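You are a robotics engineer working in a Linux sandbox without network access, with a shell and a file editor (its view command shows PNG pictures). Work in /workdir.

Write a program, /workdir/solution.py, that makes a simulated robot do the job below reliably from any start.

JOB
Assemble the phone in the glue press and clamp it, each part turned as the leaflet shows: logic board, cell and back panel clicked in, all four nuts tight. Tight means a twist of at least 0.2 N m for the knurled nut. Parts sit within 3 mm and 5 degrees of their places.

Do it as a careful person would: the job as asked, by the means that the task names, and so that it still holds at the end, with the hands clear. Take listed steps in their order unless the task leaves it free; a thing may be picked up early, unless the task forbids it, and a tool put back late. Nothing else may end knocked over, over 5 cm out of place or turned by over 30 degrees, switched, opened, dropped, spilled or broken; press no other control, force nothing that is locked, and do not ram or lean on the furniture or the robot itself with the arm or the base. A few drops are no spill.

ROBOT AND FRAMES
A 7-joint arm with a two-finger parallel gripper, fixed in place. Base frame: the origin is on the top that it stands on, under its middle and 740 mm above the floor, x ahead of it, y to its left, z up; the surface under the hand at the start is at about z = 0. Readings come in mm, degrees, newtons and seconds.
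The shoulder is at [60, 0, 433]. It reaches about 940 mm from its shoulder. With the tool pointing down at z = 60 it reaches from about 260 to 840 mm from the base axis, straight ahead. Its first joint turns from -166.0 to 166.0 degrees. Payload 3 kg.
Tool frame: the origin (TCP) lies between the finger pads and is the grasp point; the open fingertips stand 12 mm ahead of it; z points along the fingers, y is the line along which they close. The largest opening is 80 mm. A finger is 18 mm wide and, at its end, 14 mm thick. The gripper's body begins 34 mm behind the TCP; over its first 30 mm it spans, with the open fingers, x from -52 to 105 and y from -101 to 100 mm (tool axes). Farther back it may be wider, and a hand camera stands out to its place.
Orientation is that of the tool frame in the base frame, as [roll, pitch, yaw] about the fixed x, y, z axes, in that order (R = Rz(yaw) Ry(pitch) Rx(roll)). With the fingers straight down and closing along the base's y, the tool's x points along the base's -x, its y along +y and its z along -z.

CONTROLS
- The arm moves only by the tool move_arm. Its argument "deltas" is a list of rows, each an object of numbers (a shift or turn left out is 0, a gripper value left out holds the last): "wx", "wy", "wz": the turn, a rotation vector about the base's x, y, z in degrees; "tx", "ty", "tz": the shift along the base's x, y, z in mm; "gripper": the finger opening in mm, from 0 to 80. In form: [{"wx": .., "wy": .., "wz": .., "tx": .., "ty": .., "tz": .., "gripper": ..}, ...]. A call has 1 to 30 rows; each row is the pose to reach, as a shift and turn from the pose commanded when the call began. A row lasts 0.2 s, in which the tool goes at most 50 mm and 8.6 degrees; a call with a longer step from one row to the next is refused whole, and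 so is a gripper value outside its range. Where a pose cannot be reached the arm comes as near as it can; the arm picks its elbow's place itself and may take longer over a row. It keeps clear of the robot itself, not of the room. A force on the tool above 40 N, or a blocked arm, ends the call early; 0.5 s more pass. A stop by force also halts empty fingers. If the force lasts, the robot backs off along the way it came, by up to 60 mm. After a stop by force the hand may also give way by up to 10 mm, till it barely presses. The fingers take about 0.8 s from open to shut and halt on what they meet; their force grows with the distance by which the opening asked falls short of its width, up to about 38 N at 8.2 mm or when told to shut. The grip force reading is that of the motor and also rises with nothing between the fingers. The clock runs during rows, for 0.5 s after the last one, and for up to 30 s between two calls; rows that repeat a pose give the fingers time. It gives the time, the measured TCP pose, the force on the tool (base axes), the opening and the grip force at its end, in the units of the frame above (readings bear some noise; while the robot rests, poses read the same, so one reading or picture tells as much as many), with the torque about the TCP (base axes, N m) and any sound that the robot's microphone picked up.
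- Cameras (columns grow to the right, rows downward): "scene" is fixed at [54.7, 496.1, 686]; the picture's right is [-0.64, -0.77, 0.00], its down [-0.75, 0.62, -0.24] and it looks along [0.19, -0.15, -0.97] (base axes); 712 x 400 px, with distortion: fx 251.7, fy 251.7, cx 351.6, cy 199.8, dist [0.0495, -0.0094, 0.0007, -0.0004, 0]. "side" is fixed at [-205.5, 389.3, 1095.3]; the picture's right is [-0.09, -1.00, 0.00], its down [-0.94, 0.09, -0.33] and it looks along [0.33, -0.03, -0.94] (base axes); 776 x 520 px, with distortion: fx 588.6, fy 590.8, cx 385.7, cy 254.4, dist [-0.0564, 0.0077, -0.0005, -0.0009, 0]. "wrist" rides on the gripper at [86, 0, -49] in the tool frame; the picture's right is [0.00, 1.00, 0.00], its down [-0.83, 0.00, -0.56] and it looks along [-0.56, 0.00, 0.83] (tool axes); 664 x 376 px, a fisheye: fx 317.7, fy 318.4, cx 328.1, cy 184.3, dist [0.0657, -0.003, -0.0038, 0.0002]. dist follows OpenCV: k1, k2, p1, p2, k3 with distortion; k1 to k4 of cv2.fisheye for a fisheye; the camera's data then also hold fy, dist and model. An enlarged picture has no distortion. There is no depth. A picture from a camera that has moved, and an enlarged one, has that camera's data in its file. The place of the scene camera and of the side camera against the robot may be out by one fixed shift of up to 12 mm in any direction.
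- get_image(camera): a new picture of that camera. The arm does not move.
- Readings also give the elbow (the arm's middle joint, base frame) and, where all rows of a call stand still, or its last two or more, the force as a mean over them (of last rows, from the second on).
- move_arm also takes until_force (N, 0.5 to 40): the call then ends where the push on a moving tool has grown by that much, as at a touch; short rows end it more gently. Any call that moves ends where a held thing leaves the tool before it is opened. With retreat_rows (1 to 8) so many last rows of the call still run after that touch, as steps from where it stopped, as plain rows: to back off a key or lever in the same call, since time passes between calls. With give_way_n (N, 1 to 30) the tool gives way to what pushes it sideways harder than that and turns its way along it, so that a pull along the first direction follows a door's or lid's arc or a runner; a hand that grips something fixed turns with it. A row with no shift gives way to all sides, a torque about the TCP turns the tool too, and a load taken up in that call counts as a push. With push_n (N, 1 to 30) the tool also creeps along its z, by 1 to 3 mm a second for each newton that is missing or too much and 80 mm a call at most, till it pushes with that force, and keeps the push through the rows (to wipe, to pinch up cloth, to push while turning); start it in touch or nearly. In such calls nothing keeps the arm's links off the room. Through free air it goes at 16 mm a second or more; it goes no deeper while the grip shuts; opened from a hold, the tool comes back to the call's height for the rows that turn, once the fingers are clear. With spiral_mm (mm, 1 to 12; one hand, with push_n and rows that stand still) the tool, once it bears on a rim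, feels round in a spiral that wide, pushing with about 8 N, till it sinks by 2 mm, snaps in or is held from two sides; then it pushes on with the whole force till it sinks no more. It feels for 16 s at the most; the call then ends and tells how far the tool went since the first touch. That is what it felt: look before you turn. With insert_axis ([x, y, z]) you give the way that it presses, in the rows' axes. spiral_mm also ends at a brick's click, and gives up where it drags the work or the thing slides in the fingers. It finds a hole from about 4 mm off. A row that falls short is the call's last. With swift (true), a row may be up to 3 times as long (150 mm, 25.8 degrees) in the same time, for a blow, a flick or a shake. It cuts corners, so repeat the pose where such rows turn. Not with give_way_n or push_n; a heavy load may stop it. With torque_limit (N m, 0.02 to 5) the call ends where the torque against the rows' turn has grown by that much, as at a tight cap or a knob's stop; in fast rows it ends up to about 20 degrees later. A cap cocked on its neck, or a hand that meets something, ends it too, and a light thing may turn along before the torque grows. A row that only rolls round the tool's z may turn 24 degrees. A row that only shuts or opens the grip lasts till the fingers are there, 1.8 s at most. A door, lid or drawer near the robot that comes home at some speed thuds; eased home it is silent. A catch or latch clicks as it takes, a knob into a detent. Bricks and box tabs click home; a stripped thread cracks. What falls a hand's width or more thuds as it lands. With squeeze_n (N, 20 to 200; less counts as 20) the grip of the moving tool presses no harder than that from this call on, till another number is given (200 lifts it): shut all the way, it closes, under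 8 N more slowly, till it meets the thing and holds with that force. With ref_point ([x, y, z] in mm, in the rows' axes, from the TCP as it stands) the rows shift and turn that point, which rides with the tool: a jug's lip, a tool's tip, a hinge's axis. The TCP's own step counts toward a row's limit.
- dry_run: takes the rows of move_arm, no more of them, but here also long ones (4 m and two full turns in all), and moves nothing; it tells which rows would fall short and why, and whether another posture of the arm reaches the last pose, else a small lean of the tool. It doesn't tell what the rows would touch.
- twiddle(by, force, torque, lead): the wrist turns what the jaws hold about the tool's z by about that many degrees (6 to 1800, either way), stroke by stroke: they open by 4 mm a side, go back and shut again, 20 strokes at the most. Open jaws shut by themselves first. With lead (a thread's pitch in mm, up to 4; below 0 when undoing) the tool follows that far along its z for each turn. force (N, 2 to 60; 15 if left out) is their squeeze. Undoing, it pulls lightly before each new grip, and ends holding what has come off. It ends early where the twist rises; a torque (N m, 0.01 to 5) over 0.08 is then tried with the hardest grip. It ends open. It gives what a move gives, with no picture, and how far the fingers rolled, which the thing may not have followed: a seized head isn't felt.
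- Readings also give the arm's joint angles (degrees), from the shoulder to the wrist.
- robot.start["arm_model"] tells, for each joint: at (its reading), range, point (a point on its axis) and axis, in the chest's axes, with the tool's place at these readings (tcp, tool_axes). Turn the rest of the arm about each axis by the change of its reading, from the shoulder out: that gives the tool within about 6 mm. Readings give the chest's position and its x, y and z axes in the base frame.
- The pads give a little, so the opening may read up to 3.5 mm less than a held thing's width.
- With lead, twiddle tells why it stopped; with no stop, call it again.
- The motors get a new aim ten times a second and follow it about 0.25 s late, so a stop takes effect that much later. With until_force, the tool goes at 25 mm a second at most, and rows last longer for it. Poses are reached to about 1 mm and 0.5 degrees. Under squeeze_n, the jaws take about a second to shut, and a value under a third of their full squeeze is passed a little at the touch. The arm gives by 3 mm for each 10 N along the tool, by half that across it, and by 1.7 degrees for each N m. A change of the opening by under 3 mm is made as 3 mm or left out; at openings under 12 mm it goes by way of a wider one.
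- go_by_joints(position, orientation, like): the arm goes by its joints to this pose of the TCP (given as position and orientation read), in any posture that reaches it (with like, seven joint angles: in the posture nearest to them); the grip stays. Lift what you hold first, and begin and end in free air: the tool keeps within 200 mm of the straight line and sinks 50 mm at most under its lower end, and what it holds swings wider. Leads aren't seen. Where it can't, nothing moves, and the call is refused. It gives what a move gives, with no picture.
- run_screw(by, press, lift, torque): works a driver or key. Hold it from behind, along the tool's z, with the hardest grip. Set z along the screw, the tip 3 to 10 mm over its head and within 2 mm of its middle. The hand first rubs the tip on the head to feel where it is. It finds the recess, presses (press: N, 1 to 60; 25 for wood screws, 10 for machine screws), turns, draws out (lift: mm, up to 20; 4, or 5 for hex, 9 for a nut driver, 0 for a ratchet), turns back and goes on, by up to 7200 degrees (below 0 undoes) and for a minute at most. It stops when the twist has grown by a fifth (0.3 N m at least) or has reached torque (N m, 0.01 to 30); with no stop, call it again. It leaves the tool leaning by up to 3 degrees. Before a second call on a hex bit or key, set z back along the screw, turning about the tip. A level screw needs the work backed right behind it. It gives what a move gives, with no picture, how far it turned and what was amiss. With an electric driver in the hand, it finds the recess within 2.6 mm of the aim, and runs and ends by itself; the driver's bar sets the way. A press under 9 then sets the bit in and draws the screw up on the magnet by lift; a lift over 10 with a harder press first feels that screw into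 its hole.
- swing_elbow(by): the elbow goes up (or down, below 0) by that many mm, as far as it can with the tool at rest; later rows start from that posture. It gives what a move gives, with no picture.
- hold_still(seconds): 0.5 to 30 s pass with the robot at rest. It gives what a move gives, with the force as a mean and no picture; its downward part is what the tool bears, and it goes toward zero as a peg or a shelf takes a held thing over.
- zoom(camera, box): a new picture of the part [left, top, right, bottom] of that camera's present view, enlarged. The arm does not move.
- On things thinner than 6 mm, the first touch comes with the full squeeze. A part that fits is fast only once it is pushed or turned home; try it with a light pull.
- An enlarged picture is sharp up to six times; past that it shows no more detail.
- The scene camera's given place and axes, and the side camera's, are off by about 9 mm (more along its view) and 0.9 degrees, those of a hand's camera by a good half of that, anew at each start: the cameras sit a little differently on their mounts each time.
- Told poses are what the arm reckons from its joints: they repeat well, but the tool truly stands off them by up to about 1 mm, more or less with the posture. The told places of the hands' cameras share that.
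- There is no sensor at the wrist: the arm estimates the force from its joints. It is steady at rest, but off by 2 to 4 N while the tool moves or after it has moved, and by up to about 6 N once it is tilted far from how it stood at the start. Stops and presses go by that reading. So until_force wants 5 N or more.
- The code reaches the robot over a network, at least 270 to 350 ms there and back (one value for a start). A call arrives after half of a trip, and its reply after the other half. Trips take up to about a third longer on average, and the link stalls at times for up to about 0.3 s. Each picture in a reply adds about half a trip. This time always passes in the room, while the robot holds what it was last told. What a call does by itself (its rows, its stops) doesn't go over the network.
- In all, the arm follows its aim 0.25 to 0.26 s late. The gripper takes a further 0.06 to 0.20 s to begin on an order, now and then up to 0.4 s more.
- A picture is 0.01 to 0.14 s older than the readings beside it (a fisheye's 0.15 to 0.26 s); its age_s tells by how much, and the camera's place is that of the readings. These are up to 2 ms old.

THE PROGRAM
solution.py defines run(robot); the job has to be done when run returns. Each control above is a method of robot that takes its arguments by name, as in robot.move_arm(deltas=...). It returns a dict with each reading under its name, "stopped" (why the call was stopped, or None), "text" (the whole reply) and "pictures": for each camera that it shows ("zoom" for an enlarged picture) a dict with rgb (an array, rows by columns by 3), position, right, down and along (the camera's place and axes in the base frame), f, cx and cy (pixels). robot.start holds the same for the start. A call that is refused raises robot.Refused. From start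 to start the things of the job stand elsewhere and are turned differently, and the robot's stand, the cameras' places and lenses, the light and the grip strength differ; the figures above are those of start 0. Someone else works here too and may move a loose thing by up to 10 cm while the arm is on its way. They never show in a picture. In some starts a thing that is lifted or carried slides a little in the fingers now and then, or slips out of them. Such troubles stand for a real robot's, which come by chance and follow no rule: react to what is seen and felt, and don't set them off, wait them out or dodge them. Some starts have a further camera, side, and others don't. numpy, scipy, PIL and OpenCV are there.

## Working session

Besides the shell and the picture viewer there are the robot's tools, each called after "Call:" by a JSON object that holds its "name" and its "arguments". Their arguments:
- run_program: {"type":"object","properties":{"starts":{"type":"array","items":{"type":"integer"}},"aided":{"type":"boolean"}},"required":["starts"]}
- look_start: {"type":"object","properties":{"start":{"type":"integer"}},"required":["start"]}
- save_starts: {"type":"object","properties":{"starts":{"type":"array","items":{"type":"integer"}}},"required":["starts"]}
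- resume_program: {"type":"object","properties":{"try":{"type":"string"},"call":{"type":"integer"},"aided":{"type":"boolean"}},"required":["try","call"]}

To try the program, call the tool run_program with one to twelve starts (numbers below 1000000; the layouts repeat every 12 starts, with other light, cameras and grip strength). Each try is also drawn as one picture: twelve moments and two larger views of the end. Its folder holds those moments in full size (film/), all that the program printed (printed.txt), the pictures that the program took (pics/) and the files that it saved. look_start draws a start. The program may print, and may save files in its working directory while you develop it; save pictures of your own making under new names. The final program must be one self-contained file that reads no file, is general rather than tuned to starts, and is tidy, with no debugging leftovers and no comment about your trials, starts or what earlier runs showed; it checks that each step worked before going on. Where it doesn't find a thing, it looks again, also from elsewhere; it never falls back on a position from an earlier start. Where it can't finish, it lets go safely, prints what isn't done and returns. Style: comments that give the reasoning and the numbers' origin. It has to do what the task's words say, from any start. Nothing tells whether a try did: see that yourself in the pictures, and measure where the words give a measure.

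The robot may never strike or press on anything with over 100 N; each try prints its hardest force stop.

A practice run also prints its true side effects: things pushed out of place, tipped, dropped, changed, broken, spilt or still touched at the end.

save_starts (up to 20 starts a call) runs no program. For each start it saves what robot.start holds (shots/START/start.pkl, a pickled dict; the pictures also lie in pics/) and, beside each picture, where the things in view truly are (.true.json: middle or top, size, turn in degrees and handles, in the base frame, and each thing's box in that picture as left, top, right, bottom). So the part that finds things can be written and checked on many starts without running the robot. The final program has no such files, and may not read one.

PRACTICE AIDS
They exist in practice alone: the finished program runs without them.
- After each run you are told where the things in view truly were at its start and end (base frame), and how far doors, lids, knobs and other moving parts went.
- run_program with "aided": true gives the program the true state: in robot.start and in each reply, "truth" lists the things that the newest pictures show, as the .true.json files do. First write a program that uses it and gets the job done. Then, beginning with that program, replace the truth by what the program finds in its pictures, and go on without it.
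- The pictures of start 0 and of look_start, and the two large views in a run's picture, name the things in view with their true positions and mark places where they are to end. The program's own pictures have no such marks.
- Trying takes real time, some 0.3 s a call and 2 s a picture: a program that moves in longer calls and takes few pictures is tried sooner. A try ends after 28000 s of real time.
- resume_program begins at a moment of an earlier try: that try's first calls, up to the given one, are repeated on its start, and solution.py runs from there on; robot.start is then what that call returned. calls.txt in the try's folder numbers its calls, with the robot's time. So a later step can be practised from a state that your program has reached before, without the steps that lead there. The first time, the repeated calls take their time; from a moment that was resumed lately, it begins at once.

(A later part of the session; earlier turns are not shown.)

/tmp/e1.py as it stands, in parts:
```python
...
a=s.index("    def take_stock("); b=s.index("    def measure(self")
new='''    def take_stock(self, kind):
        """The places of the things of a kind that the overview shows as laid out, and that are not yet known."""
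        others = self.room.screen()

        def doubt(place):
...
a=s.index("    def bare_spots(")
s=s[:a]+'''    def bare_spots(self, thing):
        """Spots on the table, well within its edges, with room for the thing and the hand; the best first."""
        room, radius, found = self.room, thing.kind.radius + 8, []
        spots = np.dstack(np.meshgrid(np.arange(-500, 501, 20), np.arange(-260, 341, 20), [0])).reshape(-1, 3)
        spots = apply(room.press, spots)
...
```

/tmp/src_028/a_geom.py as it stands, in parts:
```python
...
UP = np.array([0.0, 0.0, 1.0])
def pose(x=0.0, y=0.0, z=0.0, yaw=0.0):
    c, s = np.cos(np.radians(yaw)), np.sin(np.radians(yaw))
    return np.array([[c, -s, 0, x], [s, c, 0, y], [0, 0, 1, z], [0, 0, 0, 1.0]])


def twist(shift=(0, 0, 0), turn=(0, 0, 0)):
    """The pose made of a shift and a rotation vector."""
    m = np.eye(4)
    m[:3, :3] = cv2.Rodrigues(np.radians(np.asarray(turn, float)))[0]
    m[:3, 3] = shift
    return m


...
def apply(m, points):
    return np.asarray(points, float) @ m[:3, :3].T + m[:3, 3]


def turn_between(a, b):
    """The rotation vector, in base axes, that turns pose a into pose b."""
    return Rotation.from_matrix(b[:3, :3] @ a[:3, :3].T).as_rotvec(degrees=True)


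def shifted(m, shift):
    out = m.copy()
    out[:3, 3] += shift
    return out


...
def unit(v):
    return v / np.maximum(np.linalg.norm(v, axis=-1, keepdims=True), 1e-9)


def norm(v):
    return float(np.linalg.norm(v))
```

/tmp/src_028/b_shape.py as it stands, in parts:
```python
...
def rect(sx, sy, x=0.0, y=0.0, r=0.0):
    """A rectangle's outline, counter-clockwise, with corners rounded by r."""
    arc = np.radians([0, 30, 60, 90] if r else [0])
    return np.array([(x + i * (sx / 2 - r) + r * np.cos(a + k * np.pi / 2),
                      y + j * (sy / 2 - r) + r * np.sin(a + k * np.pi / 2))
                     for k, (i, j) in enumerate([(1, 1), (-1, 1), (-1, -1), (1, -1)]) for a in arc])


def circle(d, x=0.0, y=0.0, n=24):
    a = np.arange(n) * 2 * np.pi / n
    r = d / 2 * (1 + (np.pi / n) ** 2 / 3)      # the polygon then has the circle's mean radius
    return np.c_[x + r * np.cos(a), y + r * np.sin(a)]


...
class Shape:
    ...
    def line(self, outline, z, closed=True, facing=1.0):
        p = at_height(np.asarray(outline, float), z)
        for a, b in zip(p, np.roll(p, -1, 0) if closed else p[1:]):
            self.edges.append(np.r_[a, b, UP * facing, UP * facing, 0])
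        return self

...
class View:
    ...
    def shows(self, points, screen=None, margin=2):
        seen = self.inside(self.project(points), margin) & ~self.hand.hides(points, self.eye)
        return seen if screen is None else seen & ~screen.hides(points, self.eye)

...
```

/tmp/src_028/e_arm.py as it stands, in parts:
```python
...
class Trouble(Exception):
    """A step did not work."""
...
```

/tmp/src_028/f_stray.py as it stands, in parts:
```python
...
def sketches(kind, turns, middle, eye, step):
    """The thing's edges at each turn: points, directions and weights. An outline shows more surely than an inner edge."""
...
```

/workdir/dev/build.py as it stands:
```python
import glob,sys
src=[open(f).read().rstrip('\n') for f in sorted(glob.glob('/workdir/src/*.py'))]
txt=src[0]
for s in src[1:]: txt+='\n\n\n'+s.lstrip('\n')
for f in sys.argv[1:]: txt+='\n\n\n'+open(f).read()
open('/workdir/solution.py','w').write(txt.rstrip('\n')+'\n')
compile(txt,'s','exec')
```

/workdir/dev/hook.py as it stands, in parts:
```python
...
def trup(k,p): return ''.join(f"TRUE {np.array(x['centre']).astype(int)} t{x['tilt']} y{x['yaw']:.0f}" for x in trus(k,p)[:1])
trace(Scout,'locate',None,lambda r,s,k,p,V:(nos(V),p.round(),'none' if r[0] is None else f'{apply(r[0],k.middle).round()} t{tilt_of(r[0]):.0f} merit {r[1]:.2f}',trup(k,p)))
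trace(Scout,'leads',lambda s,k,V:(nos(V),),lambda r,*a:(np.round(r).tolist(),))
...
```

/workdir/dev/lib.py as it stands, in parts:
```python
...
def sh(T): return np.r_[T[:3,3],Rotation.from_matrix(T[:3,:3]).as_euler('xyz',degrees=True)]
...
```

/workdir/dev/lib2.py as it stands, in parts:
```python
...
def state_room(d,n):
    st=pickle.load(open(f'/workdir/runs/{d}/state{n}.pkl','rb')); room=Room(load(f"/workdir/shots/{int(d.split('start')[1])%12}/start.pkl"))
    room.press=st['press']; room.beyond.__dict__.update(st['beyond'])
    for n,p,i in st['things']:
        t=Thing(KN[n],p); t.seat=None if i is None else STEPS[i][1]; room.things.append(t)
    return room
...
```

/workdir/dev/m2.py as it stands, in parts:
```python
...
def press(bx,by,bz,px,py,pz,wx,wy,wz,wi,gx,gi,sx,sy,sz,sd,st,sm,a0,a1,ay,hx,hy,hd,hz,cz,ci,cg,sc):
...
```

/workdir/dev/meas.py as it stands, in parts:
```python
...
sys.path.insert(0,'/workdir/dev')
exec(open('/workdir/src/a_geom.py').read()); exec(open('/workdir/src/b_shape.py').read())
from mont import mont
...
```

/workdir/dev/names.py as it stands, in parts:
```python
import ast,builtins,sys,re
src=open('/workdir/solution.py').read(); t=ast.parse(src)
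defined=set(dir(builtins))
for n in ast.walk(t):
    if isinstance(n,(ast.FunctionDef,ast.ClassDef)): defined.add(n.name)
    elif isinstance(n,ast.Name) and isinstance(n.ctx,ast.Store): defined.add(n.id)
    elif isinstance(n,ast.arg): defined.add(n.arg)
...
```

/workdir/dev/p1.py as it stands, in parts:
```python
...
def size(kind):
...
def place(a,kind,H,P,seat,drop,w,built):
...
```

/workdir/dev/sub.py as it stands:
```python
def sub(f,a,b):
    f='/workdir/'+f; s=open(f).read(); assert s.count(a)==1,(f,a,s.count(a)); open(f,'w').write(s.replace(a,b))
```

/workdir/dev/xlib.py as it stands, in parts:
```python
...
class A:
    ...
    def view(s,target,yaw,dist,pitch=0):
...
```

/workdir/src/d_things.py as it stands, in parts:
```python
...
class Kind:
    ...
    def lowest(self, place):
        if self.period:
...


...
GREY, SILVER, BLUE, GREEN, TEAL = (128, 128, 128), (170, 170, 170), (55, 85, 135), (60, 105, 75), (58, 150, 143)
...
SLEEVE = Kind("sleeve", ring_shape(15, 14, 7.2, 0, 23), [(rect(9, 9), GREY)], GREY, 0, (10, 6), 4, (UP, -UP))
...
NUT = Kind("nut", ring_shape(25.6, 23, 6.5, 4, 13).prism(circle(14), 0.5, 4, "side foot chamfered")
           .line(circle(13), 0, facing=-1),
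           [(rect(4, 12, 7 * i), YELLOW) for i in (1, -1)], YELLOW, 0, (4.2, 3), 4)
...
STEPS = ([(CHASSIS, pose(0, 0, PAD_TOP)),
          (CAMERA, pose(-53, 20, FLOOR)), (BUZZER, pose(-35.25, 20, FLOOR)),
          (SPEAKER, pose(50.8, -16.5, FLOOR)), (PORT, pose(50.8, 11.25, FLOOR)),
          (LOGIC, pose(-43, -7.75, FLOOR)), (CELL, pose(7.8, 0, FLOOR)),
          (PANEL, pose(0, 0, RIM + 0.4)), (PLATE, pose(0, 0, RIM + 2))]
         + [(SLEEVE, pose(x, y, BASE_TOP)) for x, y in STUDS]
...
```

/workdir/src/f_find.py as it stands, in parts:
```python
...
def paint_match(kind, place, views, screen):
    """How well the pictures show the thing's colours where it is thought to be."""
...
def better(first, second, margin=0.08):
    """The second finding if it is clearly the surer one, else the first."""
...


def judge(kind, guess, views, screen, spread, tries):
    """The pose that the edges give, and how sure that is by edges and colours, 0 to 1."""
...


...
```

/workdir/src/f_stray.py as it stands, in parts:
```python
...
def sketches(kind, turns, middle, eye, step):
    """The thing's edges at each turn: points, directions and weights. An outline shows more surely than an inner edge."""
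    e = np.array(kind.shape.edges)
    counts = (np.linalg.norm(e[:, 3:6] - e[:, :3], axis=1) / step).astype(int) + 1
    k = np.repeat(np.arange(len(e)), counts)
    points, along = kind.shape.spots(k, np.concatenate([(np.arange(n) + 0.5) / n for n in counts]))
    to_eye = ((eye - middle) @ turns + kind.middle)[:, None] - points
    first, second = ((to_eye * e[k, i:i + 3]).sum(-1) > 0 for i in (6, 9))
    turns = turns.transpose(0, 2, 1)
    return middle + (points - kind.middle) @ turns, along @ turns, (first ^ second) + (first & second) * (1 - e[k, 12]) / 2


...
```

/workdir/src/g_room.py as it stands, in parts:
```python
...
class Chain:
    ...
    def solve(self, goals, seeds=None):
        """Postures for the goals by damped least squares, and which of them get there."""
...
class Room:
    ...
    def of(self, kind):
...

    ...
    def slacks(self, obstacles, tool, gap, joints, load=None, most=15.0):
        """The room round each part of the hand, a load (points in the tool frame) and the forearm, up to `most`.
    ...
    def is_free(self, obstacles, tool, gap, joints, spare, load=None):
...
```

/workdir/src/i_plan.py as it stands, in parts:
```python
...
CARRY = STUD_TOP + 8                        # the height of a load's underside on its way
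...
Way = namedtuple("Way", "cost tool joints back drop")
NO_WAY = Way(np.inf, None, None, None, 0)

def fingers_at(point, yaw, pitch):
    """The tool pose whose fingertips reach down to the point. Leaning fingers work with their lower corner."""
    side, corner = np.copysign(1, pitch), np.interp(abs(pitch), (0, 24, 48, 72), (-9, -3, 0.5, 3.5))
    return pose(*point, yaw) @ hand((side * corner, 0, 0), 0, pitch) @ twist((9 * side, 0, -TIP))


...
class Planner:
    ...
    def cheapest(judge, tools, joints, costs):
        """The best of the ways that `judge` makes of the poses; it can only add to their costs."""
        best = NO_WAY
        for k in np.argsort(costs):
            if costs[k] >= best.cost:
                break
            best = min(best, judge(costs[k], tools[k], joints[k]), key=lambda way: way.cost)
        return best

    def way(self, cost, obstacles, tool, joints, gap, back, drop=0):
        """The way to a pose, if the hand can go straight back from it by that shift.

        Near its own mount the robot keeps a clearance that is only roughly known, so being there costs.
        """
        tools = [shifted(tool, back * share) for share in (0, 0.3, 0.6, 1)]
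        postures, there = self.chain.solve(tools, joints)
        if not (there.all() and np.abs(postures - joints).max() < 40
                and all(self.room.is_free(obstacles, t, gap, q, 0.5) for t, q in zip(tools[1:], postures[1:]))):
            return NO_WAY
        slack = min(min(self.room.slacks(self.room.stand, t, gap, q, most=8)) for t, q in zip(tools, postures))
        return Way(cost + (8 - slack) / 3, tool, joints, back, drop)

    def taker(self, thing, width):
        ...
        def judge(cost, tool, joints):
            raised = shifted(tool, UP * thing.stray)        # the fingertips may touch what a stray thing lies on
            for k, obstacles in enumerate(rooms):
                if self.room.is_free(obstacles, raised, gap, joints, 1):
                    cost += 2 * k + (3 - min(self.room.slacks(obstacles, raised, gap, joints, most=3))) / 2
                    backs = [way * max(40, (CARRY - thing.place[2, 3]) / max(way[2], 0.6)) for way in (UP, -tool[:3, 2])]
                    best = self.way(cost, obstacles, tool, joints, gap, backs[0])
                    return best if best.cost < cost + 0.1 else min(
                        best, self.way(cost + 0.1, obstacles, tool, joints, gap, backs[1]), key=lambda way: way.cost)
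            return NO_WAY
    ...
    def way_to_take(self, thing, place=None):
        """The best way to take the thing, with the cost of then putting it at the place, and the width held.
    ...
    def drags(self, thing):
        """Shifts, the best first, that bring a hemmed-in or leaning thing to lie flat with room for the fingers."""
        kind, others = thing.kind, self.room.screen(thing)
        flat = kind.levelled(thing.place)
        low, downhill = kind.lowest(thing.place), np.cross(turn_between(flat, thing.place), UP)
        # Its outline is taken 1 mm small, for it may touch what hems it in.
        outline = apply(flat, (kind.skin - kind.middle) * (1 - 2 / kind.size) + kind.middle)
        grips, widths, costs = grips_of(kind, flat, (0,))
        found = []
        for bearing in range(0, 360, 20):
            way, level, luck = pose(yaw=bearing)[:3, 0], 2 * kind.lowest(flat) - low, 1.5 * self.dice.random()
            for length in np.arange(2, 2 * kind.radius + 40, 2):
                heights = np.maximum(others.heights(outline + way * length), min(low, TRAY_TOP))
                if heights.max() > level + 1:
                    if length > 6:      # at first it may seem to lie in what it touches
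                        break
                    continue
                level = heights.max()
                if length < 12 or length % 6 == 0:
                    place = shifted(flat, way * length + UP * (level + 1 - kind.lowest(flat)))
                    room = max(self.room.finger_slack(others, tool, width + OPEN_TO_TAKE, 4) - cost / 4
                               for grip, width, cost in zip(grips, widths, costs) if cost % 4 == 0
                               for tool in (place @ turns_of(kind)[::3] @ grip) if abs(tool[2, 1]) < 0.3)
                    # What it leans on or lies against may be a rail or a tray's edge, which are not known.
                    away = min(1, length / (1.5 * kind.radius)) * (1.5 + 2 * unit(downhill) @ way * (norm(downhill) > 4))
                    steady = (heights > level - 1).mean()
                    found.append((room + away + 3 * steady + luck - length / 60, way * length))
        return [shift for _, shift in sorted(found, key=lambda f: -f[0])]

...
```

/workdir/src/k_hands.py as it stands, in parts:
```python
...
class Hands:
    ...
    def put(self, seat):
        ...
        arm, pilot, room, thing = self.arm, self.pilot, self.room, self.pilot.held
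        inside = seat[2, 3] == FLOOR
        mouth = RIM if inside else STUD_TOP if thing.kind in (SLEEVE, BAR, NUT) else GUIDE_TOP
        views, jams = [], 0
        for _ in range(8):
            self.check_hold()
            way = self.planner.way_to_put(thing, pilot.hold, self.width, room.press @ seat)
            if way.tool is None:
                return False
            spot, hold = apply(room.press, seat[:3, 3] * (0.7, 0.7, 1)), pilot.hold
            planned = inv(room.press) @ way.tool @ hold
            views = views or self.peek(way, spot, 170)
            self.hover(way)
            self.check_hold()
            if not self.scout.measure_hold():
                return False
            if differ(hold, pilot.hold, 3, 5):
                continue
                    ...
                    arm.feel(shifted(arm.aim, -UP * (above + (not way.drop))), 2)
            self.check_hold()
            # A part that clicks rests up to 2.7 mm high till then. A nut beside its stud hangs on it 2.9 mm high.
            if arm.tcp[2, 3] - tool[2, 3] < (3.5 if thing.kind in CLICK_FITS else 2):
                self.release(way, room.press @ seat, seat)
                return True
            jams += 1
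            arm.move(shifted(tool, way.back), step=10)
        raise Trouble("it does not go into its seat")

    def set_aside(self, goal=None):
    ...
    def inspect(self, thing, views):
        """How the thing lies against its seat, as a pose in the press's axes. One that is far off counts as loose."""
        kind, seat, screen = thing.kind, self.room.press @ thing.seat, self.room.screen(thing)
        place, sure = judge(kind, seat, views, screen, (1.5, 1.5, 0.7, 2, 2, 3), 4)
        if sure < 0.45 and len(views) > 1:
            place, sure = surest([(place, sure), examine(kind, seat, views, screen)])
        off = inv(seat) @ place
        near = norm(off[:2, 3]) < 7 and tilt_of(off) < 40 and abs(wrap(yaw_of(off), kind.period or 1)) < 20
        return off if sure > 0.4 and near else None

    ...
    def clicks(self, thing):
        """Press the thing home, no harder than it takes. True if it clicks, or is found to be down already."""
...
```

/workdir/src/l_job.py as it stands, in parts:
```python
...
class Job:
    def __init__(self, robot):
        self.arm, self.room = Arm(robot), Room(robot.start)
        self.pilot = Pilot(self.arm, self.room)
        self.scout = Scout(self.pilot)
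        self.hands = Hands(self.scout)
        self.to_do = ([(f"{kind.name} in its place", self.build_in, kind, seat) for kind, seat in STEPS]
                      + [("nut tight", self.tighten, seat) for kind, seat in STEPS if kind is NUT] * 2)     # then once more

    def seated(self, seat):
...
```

```bash
cd /workdir && python3 - <<'E'
exec(open('dev/sub.py').read())
f='src/k_hands.py'
sub(f,'''        place, sure = judge(kind, seat, views, screen, (1.5, 1.5, 0.7, 2, 2, 3), 4)
        if sure < 0.45 and len(views) > 1:
''','''        place, sure = better(*(judge(kind, seat @ pose(yaw=yaw), views, screen, (1.5, 1.5, 0.7, 2, 2, 3), 4)
                               for yaw in (0, 180)))
        if sure < 0.45 and len(views) > 1:
''')
sub(f,'''        raise Trouble("it does not go into its seat")
''','''        return False
''')
E
grep -l "meet the robot" runs/028*/log.txt; grep -B8 -A3 "meet the robot" runs/028_start41/log.txt | cut -c1-230 | head -70
```

```text
runs/028_start41/log.txt
 530    956  . move_arm  along as the tool got  [439.3 179.2  39.9] [ 0.8  0.1 -0.1] gap 13.90
 530    956  release [  0.15   0.67   0.59   0.11   0.12 -50.  ]
 533    960 inspect -> [533] [ 0.64 -0.82  0.83 -4.09 -0.94  3.52] sup[0.78]/1 sure 0.76 
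 533    960 == done sleeve in its place real 1371 cpu 156
 533    960 take sleeve
 533    960  way_to_take -> cost 18.4 lean 54 drop 0.0 q [ 14  42   1 156  18  37  -7] w 15.09 [ -3.   2.  31. 180. -54. -40.] 
 536    967  measure -> True [536] [ 165.25   48.44    0.44    0.01    0.15 -138.16] sup[0.88, 0.88, 0.88]/3 sure 0.87  
 538    969  measure -> True [536, 538] [ 165.29   48.07    0.58    0.04    0.06 -138.16] sup[0.87, 0.91, 0.82]/3 sure 0.90  
 539    971  ! move_arm  ["out of reach, approached as far as the arm can: row 1 (row 1: the arm would meet the robot's body; short by 11"] [166.7  48.3  96.4] [ 0.5 -0.1  0.1] gap 22.00
 540    972  ! move_arm  ["out of reach, approached as far as the arm can: row 1 (row 1: the arm would meet the robot's body; short by 3."] [166.5  48.3  95.2] [-0.6 -0.2 -0.4] gap 22.00
 541    974  ! move_arm  ["out of reach, approached as far as the arm can: row 3 (row 3: the arm would meet the robot's body; short by 4."] [166.5  48.3  95.3] [-0.6 -0.2 -0.4] gap 22.00
 542    975  ! grasp raised Trouble('the fingers met something beside it')
 542    975 ! take raised Trouble('the fingers met something beside it')
 544    977 take sleeve
 544    977  way_to_take -> cost 21.5 lean 54 drop 0.0 q [ 14  41   1 156  17  37  -6] w 15.09 [ -3.   2.  31. 180. -54. -40.] 
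 547    981  measure -> True [547] [ 164.81   48.19    0.03   -0.04    0.19 -138.16] sup[0.94, 0.94, 0.94]/3 sure 0.92  
 549    983  measure -> True [547, 549] [ 165.01   48.2     0.51    0.02    0.07 -138.16] sup[0.85, 0.95, 0.96]/21 sure 0.93  
 550    987  ! move_arm  ["out of reach, approached as far as the arm can: row 1 (row 1: the arm would meet the robot's body; short by 7."] [167.9  48.2  93.5] [1.1 0.5 0. ] gap 22.00
 551    988  ! move_arm  ["out of reach, approached as far as the arm can: row 1 (row 1: the arm would meet the robot's body; short by 3."] [167.9  48.1  92.8] [ 0.2 -0.1 -0.2] gap 22.00
 552    990  ! move_arm  ["out of reach, approached as far as the arm can: row 3 (row 3: the arm would meet the robot's body; short by 4."] [167.9  48.1  92.9] [ 0.1 -0.1 -0.3] gap 22.00
 553    991  ! grasp raised Trouble('the fingers met something beside it')
 553    991 ! take raised Trouble('the fingers met something beside it')
 555    993 take sleeve
 555    993  way_to_take -> cost 25.8 lean 54 drop 0.0 q [ 14  41   1 156  17  37  -6] w 15.09 [ -3.   2.  31. 180. -54. -40.] 
 558    997  measure -> True [558] [ 164.76   48.14    0.51    0.03    0.06 -138.16] sup[0.89, 0.89, 0.89]/3 sure 0.88  
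 560    999  measure -> True [558, 560] [ 164.55   48.6    -0.01    0.18    0.08 -138.16] sup[0.91, 0.91, 0.94]/3 sure 0.90  
 561   1001  ! move_arm  ["out of reach, approached as far as the arm can: row 1 (row 1: the arm would meet the robot's body; short by 9."] [167.6  48.5  94.8] [ 0.4 -0.9 -0.7] gap 22.00
 562   1002  ! move_arm  ["out of reach, approached as far as the arm can: row 2 (row 2: the arm would meet the robot's body; short by 6."] [167.6  48.3  93.9] [-1.7 -1.5  0.6] gap 22.00
 563   1003  ! move_arm  ["out of reach, approached as far as the arm can: row 2 (row 2: the arm would meet the robot's body; short by 3."] [167.6  48.3  93.9] [-1.7 -1.5  0.6] gap 22.00
 564   1004  ! grasp raised Trouble('the fingers met something beside it')
 564   1004 ! take raised Trouble('the fingers met something beside it')
 566   1007 take sleeve
```

```bash
cd /workdir && awk '$1>=566 && $1<=600' runs/028_start41/log.txt | cut -c1-230 | head -24; grep -n "sleeve" -A14 runs/025_start5/log.txt | grep -B1 -A10 "lean 5[0-9]" | cut -c1-200 | head -30; grep -h "meet the robot" runs/02[3-8]*/log.txt | wc -l;  grep -c "meet the robot" runs/02[3-8]*/log.txt | grep -v ":0"; grep -c "REFUSED" runs/028*/log.txt | grep -v ":0"
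```

```text
 566   1007 take sleeve
 566   1007  way_to_take -> cost 29.9 lean 57 drop 0.0 q [ 14  43   1 154  16  40  -5] w 15.09 [  -3.    2.   31. -180.  -57.  -40.] 
 569   1011  measure -> True [569] [ 164.99   48.59    0.53    0.03    0.06 -138.16] sup[0.88, 0.88, 0.88]/3 sure 0.87  
 571   1013  measure -> True [569, 571] [ 165.34   48.34    0.83    0.13    0.18 -138.16] sup[0.9, 0.92, 0.97]/3 sure 0.91  
 574   1019  settle -> False [-0.45 -0.01  0.17] [-0.13  0.02 -0.07] 
 576   1023  grasp -> gap 13.90 15.09 32.10 
 576   1023 put
 576   1023  way_to_put -> cost 9.9 lean 57 drop 0.0 q [ -2  52   1 109  20  75   9] 
 581   1029  measure_hold -> True [581] [ 0.13 -0.61 -0.06 -0.38 -0.32  0.  ] sup[0.89]/1 sure 0.00
 582   1029  measure_press -> True [579, 582] [ 446.57  118.76   -0.05 -134.95] sup[0.85]/1 sure 0.00 
 592   1042  settle -> False [0.05 0.23 0.3 ] [-0.07  0.    0.23] 
 593   1048  . move_arm  along as the tool got  [456.   57.4  43.9] [-0.8 -0.6  0.4] gap 13.90
 594   1049  release [ -0.05  -0.21   0.51   0.05  -0.13 -29.78]
 597   1053 inspect -> [597] [ 0.02 -0.19  0.71 -0.13 -0.3  -0.31] sup[0.95]/1 sure 0.93 
 597   1053 == done sleeve in its place real 1490 cpu 167
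 597   1053 way_to_take -> cost 1.6 lean 3 drop 0.0 q [ -9  41   3 163  -1 -25  40] w 20.00 [  -0.   24.   16. -180.    0.  -90.] 
 597   1053 way_to_take -> cost 2.2 lean 1 drop 0.0 q [-16  40  -1 164   1 -23  28] w 20.00 [ -0.  54.  16. 180.   0. -90.] 
 597   1053 take bar
 597   1053  way_to_take -> cost 1.6 lean 3 drop 0.0 q [ -9  41   3 163  -1 -25  40] w 20.00 [  -0.   24.   16. -180.    0.  -90.] 
209: 378    701 == done sleeve in its place real 751 cpu 142
210- 378    701 way_to_take -> cost 15.5 lean 54 drop 0.0 q [ 15  42   1 156  15  37  -6] w 15.09 [ -3.   2.  31. 180. -54. -40.] 
211- 378    701 way_to_take -> cost 0.3 lean 1 drop 0.0 q [-32  39   0 164   0 -23  83] w 15.09 [  -0.    0.   25. -180.    0. -160.] 
212- 378    701 way_to_take -> cost 2.8 lean 7 drop 0.0 q [-11  39  -4 168   5 -22 -43] w 15.09 [  0.  -0.  26. 180.  -8. -20.] 
213: 378    701 take sleeve
214- 378    701  way_to_take -> cost 0.3 lean 1 drop 0.0 q [-32  39   0 164   0 -23  83] w 15.09 [  -0.    0.   25. -180.    0. -160.] 
215- 381    708  measure -> True [381] [ 289.72 -140.8     8.27   -0.24   -0.24 -134.82] sup[0.91, 0.91, 0.92]/3 sure 0.89 
216- 383    710  measure -> True [381, 383] [ 289.77 -141.04    8.31   -0.07   -0.28 -134.82] sup[0.92, 0.92, 0.92]/3 sure 0.90 
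217- 394    726  settle -> False [-0.03  0.09 -0.31] [ 0.1  -0.11 -0.08] 
218- 396    730  grasp -> gap 14.00 15.09 38.00 
219- 396    730 put
220- 396    730  way_to_put -> cost 0.0 lean 0 drop 0.0 q [ 21  37   0 154   0 -11  76] 
--
228: 416    759 == done sleeve in its place real 808 cpu 147
229- 416    759 way_to_take -> cost 15.5 lean 54 drop 0.0 q [ 15  42   1 156  15  37  -6] w 15.09 [ -3.   2.  31. 180. -54. -40.] 
230- 416    759 way_to_take -> cost 2.5 lean 7 drop 0.0 q [-11  39  -4 168   5 -22 -43] w 15.09 [  0.  -0.  26. 180.  -8. -20.] 
231: 416    759 take sleeve
232- 416    759  way_to_take -> cost 2.5 lean 7 drop 0.0 q [-11  39  -4 168   5 -22 -43] w 15.09 [  0.  -0.  26. 180.  -8. -20.] 
233- 419    766  measure -> True [419] [ 269.64  -83.85    8.29   -0.01    0.13 -135.57] sup[0.82, 0.93, 0.93]/21 sure 0.90 
234- 421    771  measure -> True [419, 421] [ 269.7   -84.02    8.53    0.03    0.27 -135.57] sup[0.87, 0.87, 0.84]/3 sure 0.85 
235- 426    779  settle -> False [-0.17  0.25 -0.36] [0.01 0.07 0.06] 
236- 428    783  grasp -> gap 14.00 15.09 38.20 
237- 428    783 put
238- 428    783  way_to_put -> cost 0.8 lean 8 drop 0.0 q [ 25  38   3 139  30   9  23] 
239- 432    789  measure_hold -> True [432] [-0.09  0.53 -0.17 -0.34  0.24 -0.  ] sup[0.95]/1 sure 0.00
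--
246: 443    810 take sleeve
247- 443    810  way_to_take -> cost 15.5 lean 54 drop 0.0 q [ 15  42   1 156  15  37  -6] w 15.09 [ -3.   2.  31. 180. -54. -40.] 
248- 446    814  measure -> True [446] [ 165.61   47.46    0.13    0.03   -0.18 -135.23] sup[0.91, 0.91, 0.91]/3 sure 0.89 
249- 448    817  measure -> True [446, 448] [ 165.63   47.48    0.19    0.01   -0.2  -135.23] sup[0.91, 0.91, 0.92]/3 sure 0.90 
49
runs/023_start5/log.txt:2
runs/025_start5/log.txt:31
runs/025_start7/log.txt:4
runs/026_start1/log.txt:3
runs/028_start41/log.txt:9
runs/028_start44/log.txt:10
runs/028_start47/log.txt:1
```

```bash
cd /workdir && cat > dev/t28.py <<'E'
exec(open('/workdir/dev/lib2.py').read())
d='028_start41'
room=state_room(d,533); t=[t for t in room.of(SLEEVE) if t.seat is None][0]; t.place=pose(165.29,48.07,.58,-138.16)
P=Planner(room); seat=[s for k,s in STEPS if k is SLEEVE][3]
way,w=P.way_to_take(t,room.press@seat); print(way.cost,sh(way.tool),way.back)
for pitch in (0,3):
  tool=way.tool@twist(turn=(0,pitch,0))
  for back in (UP*65,-tool[:3,2]*110):
    for s in (0,.3,.6,.9,1):
        T=shifted(tool,back*s); q=room.chain.solve([T],way.joints)[0][0]
        print(pitch,T[:3,3].round(),np.round(list(room.slacks(room.stand,T,22,q,most=30)),1))
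E
python3 dev/t28.py; grep -n "^57[1-4] \|^53[7-9] " runs/028_start41/calls.txt | cut -c1-300; grep -h -B3 -A1 "meet the robot" runs/028_start47/log.txt runs/025_start7/log.txt | cut -c1-220
```

```text
17.45988728008024 [ 168.45   48.44   31.91 -180.    -54.   -178.16] [ 0.    0.   66.02]
0 [168.  48.  32.] [ 5.7 22.2 23.1 30.   2.4 30. ]
0 [168.  48.  51.] [ 5.7 22.2 23.1 30.   2.4 30. ]
0 [168.  48.  71.] [ 5.7 22.2 23.1 30.   2.4 30. ]
0 [168.  48.  90.] [ 5.7 22.2 23.1 30.   2.4 30. ]
0 [168.  48.  97.] [ 5.4 22.2 23.1 30.   2.4 30. ]
0 [168.  48.  32.] [ 5.7 22.2 23.1 30.   2.4 30. ]
0 [195.  49.  51.] [30.  30.  30.  30.  28.4 30. ]
0 [222.  50.  71.] [30. 30. 30. 30. 30. 30.]
0 [248.  51.  90.] [30. 30. 30. 30. 30. 30.]
0 [257.  51.  97.] [30. 30. 30. 30. 30. 30.]
3 [168.  48.  32.] [ 5.7 24.5 25.4 30.   7.8 30. ]
3 [168.  48.  51.] [ 5.7 24.5 25.4 30.   7.8 30. ]
3 [168.  48.  71.] [ 5.7 24.5 25.4 30.   7.8 30. ]
3 [168.  48.  90.] [ 5.7 24.5 25.4 30.   7.8 30. ]
3 [168.  48.  97.] [ 5.5 24.5 25.4 30.   7.8 30. ]
3 [168.  48.  32.] [ 5.7 24.5 25.4 30.   7.8 30. ]
3 [196.  49.  50.] [30. 30. 30. 30. 30. 30.]
3 [224.  50.  68.] [30. 30. 30. 30. 30. 30.]
3 [251.  51.  86.] [30. 30. 30. 30. 30. 30.]
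3 [261.  51.  92.] [30. 30. 30. 30. 30. 30.]
537:537 969.4 s go_by_joints
538:538 969.7 s zoom
539:539 971.2 s move_arm
571:571 1013.0 s zoom
572:572 1014.9 s move_arm
573:573 1017.3 s move_arm
574:574 1018.9 s move_arm
 106    222  way_to_take -> cost 8.7 lean 30 drop 0.0 q [ 13  36   4 164  39  12 -20] w 17.20 [  -0.    0.   17. -180.  -30.  -90.] 
 110    228  measure -> True [110] [218.38  33.06  11.5   -3.64   0.97 -92.92] sup[0.72, 0.67]/2 sure 0.71 
 112    230  measure -> True [110, 112] [219.49  31.86  15.99  -0.2   -0.01 -93.12] sup[0.82, 0.78, 0.83]/3 sure 0.82 
 113    233  ! move_arm  ["out of reach, approached as far as the arm can: row 1 (row 1: the arm would meet the robot's body; short by 10"] [218.8  32.7  83.3] [ 1.4 -0.4 -0.1] gap 24.10
 114    234  ! move_arm  ["out of reach, approached as far as the arm can: row 1 (row 1: the arm would meet the robot's body; short by 4."] [218.8  32.8  83.3] [ 1.3 -0.4 -0.1] gap 24.10
 115    240  ! move_arm  ["out of reach, approached as far as the arm can: row 8 (row 8: the arm would meet the robot's body; short by 4."] [219.1  32.4  75.2] [-1.2  0.3  0. ] gap 24.10
 116    241  ! move_arm  ["out of reach, approached as far as the arm can: row 3 (row 3: the arm would meet the robot's body; short by 4."] [219.1  32.5  75.2] [-1.2  0.2  0. ] gap 24.10
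 117    242  ! grasp raised Trouble('the fingers met something beside it')
```

```bash
cd /workdir && python3 - <<'E'
exec(open('dev/sub.py').read())
f='src/i_plan.py'
sub(f,'''        slack = min(min(self.room.slacks(self.room.stand, t, gap, q, most=8)) for t, q in zip(tools, postures))
        return Way(cost + (8 - slack) / 3, tool, joints, back, drop)
''','''        slack = np.mean([min(self.room.slacks(self.room.stand, t, gap, q, most=8)) for t, q in zip(tools, postures)])
        return Way(cost + (8 - slack) / 2, tool, joints, back, drop)
''')
sub(f,'''                    backs = [way * max(40, (CARRY - thing.place[2, 3]) / max(way[2], 0.6)) for way in (UP, -tool[:3, 2])]
''','''                    backs = [out * max(40, (CARRY - thing.place[2, 3]) / max(out[2], 0.6)) for out in (UP, -tool[:3, 2])]
''')
E
python3 dev/build.py && python3 dev/names.py; sed -n 1,12p solution.py
```

```text
undefined set()
odd attrs ['Refused', 'T', '_replace', 'append', 'argmax', 'argmin', 'as_euler', 'as_matrix', 'as_rotvec', 'astype', 'clip', 'conj', 'copy', 'default_rng', 'from_euler', 'from_matrix', 'fun', 'get', 'imag', 'join', 'mean', 'move_arm', 'permutation', 'pop', 'prod', 'random', 'ravel', 'real', 'remove', 'reshape', 'sort', 'splitlines', 'startswith', 'tolist', 'transpose', 'values', 'zoom']
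unused []
long [449, 516, 869, 962, 970, 1018, 1019, 1028, 1521, 1585, 1639, 1658, 2265] 2340
from collections import namedtuple
from functools import lru_cache

import cv2
import numpy as np
from scipy import fft
from scipy.optimize import least_squares
from scipy.sparse.csgraph import dijkstra
from scipy.spatial.transform import Rotation

# ----------------------------------------------------------------------------
# Poses are 4 x 4 matrices; lengths are in mm and angles in degrees.
```

```bash
cd /workdir && awk 'length>120{print FILENAME": "FNR": "$0}' src/*.py
```

```text
src/d_things.py: 61:     return s.line(circle(flat), z1).line(circle(bore), z1).line(circle(flat), z0, facing=-1).line(circle(bore), 0, facing=-1)
src/d_things.py: 128: BUZZER = Kind("buzzer", block(17.2, 12.7, 4.4).line(rect(10.1, 8.2), 4.5), [(rect(15, 11), SILVER)], SILVER, 180, (2.8, 1.8))
src/f_find.py: 181:     """The poses to which a held shape has most likely slid. The pads leave it free to shift in their plane and to pivot."""
src/f_stray.py: 33:     """The thing's edges at each turn: points, directions and weights. An outline shows more surely than an inner edge."""
src/f_stray.py: 41:     return middle + (points - kind.middle) @ turns, along @ turns, (first ^ second) + (first & second) * (1 - e[k, 12]) / 2
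src/f_stray.py: 89:         points, along, weights = (a[0] for a in sketches(kind, place[None, :3, :3], apply(place, kind.middle), view.eye, step))
src/f_stray.py: 90:         weights = weights * view.shows(points, hiding, 6) * np.linalg.norm(np.cross(along, unit(view.eye - points)), axis=1)
src/f_stray.py: 99:     return gain / len(views) / (2 * kind.size[:2].sum()) * paint_match(kind, place, views, screen) / (1 + (6 * sunk) ** 2)
src/i_plan.py: 128:                     backs = [out * max(40, (CARRY - thing.place[2, 3]) / max(out[2], 0.6)) for out in (UP, -tool[:3, 2])]
src/i_plan.py: 192:         """The best way to set a thing that is held the wrong way up on the spot, so that it falls over toward the right."""
src/i_plan.py: 246:                     away = min(1, length / (1.5 * kind.radius)) * (1.5 + 2 * unit(downhill) @ way * (norm(downhill) > 4))
src/i_plan.py: 265:                 for steps in (22, 16, 12, 8, 6, 5, 4, 3):       # under half a turn: a row's turn counts from the call's start
src/l_job.py: 13:                       + [("nut tight", self.tighten, seat) for kind, seat in STEPS if kind is NUT] * 2)     # then once more
```

```bash
cd /workdir && python3 - <<'E'
exec(open('dev/sub.py').read())
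sub('src/d_things.py','''    return s.line(circle(flat), z1).line(circle(bore), z1).line(circle(flat), z0, facing=-1).line(circle(bore), 0, facing=-1)
''','''    s.line(circle(flat), z1).line(circle(bore), z1)
    return s.line(circle(flat), z0, facing=-1).line(circle(bore), 0, facing=-1)
''')
sub('src/d_things.py','''4.5), [(rect(15, 11), SILVER)], SILVER, 180''','''4.5),
              [(rect(15, 11), SILVER)], SILVER, 180''')
sub('src/f_find.py','''The poses to which a held shape has most likely slid. The pads leave it free to shift in their plane and to pivot.''','''The poses to which a held shape has most likely slid. The pads let it shift in their plane and pivot.''')
f='src/f_stray.py'
sub(f,'''The thing's edges at each turn: points, directions and weights. An outline shows more surely than an inner edge.''','''The thing's edges at each turn: points, directions and weights.''')
sub(f,'''    turns = turns.transpose(0, 2, 1)
    return middle + (points - kind.middle) @ turns, along @ turns, (first ^ second) + (first & second) * (1 - e[k, 12]) / 2
''','''    weights = (first ^ second) + (first & second) * (1 - e[k, 12]) / 2      # an outline shows more surely
    turns = turns.transpose(0, 2, 1)
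    return middle + (points - kind.middle) @ turns, along @ turns, weights
''')
sub(f,'''        points, along, weights = (a[0] for a in sketches(kind, place[None, :3, :3], apply(place, kind.middle), view.eye, step))
        weights = weights * view.shows(points, hiding, 6) * np.linalg.norm(np.cross(along, unit(view.eye - points)), axis=1)
''','''        drawn = sketches(kind, place[None, :3, :3], apply(place, kind.middle), view.eye, step)
        points, along, weights = (part[0] for part in drawn)
        weights *= view.shows(points, hiding, 6) * np.linalg.norm(np.cross(along, unit(view.eye - points)), axis=1)
''')
sub(f,'''    return gain / len(views) / (2 * kind.size[:2].sum()) * paint_match(kind, place, views, screen) / (1 + (6 * sunk) ** 2)
''','''    outline = 2 * kind.size[:2].sum()
    return gain / len(views) / outline * paint_match(kind, place, views, screen) / (1 + (6 * sunk) ** 2)
''')
f='src/i_plan.py'
sub(f,'''                    backs = [out * max(40, (CARRY - thing.place[2, 3]) / max(out[2], 0.6)) for out in (UP, -tool[:3, 2])]
                    best = self.way(cost, obstacles, tool, joints, gap, backs[0])
                    return best if best.cost < cost + 0.1 else min(
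                        best, self.way(cost + 0.1, obstacles, tool, joints, gap, backs[1]), key=lambda way: way.cost)
            return NO_WAY
''','''                    # It is best lifted straight up; failing that, it is drawn back along the fingers.
                    for k, out in enumerate((UP, -tool[:3, 2])):
                        if best.cost > cost + 0.1:
                            back = out * max(40, (CARRY - thing.place[2, 3]) / max(out[2], 0.6))
                            best = cheaper(best, self.way(cost + 0.1 * k, obstacles, tool, joints, gap, back))
                    break
            return best
''')
sub(f,'''            raised = shifted(tool, UP * thing.stray)        # the fingertips may touch what a stray thing lies on
            for k, obstacles in enumerate(rooms):
                if self.room.is_free(obstacles, raised, gap, joints, 1):
                    cost += 2 * k + (3''','''            best, raised = NO_WAY, shifted(tool, UP * thing.stray)      # the tips may touch what a stray thing lies on
            for rank, obstacles in enumerate(rooms):
                if self.room.is_free(obstacles, raised, gap, joints, 1):
                    cost += 2 * rank + (3''')
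sub(f,'''            best = min(best, judge(costs[k], tools[k], joints[k]), key=lambda way: way.cost)
''','''            best = cheaper(best, judge(costs[k], tools[k], joints[k]))
''')
sub(f,'''def fingers_at(''','''def cheaper(first, second):
    return second if second.cost < first.cost else first


def fingers_at(''')
sub(f,'''The best way to set a thing that is held the wrong way up on the spot, so that it falls over toward the right.''','''The best way to set a thing that is held the wrong way up on the spot, so that it falls the right way.''')
sub(f,'''                    away = min(1, length / (1.5 * kind.radius)) * (1.5 + 2 * unit(downhill) @ way * (norm(downhill) > 4))
''','''                    away = min(1, length / (1.5 * kind.radius)) * (1.5 + 2 * downhill @ way)
''')
sub(f,'''        low, downhill = kind.lowest(thing.place), np.cross(turn_between(flat, thing.place), UP)
''','''        low, lean = kind.lowest(thing.place), np.cross(turn_between(flat, thing.place), UP)
        downhill = unit(lean) * (norm(lean) > 4)
''')
sub(f,'''                for steps in (22, 16, 12, 8, 6, 5, 4, 3):       # under half a turn: a row's turn counts from the call's start
''','''                # A stroke is under half a turn, for a row's turn counts from the call's start.
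                for steps in (22, 16, 12, 8, 6, 5, 4, 3):
''')
sub('src/l_job.py','''        self.to_do = ([(f"{kind.name} in its place", self.build_in, kind, seat) for kind, seat in STEPS]
                      + [("nut tight", self.tighten, seat) for kind, seat in STEPS if kind is NUT] * 2)     # then once more
''','''        self.to_do = [(f"{kind.name} in its place", self.build_in, kind, seat) for kind, seat in STEPS]
        # Tightening one nut may ease another, so the round is made twice.
        self.to_do += [("nut tight", self.tighten, seat) for kind, seat in STEPS if kind is NUT] * 2
''')
s=open('src/a_geom.py').read()
open('src/a_geom.py','w').write('''"""Assemble the phone in the glue press and clamp it.

The wrist camera finds the press, the leaflet and the parts by fitting drawn shapes to the edges in its pictures.
Each part is taken with a grip that leaves the hand room at both ends, measured again in the fingers, put in its
seat by feel, looked at there, and pressed home if it is one that clicks. Last, the nuts are turned down crosswise
till they resist. A part that slips or is moved is searched for and taken from where and how it then lies.
"""
'''+s)
E
python3 dev/build.py && python3 dev/names.py | tail -2; cat dev/t9.py | head -40; python3 dev/t28.py | head -1
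```

```text
unused []
long [] 2361
exec(open('/workdir/dev/lib.py').read())
for n in map(int,sys.argv[1:]):
    room=mkroom(n); pl=Planner(room); t=time.time(); line=''
    for kind,seat in STEPS:
        th=next(x for x in room.things if x.kind is kind and x.seat is None); G=room.press@seat
        way,w=pl.way_to_take(th,G)
        if way.tool is None:
            way,w=pl.way_to_take(th); line+=f' {kind.name[:4]}:NONE({way.cost:.0f})'
        else:
            H=inv(way.tool)@th.place; p=pl.way_to_put(th,H,w,G); g=inv(H)
            line+=f' {kind.name[:4]}:{way.cost:.0f}'+(f'p{180-tilt_of(g):.0f}' if tilt_of(g)<179 else '')+(f'd{p.drop:.0f}' if p.drop else '')
        th.place=G; th.seat=seat
    print(n,round(time.time()-t),line,flush=True)
16.389627507224233 [ 168.45   48.44   31.91 -180.    -54.   -178.16] [88.97  2.86 64.68]
```

```bash
cd /workdir && sed -i "s/trace(Scout,'locate',None,lambda r,s,k,p,V:/trace(Scout,'locate',None,lambda r,s,k,p,V,*a:/" dev/hook.py && cp -r src /tmp/src_030 && python3 dev/build.py dev/hook.py dev/drop.py; df -h /workdir | tail -1; du -sh runs
```

```text
/dev/vda        252G  8.8G   73G  11% /
7.3G	runs
```

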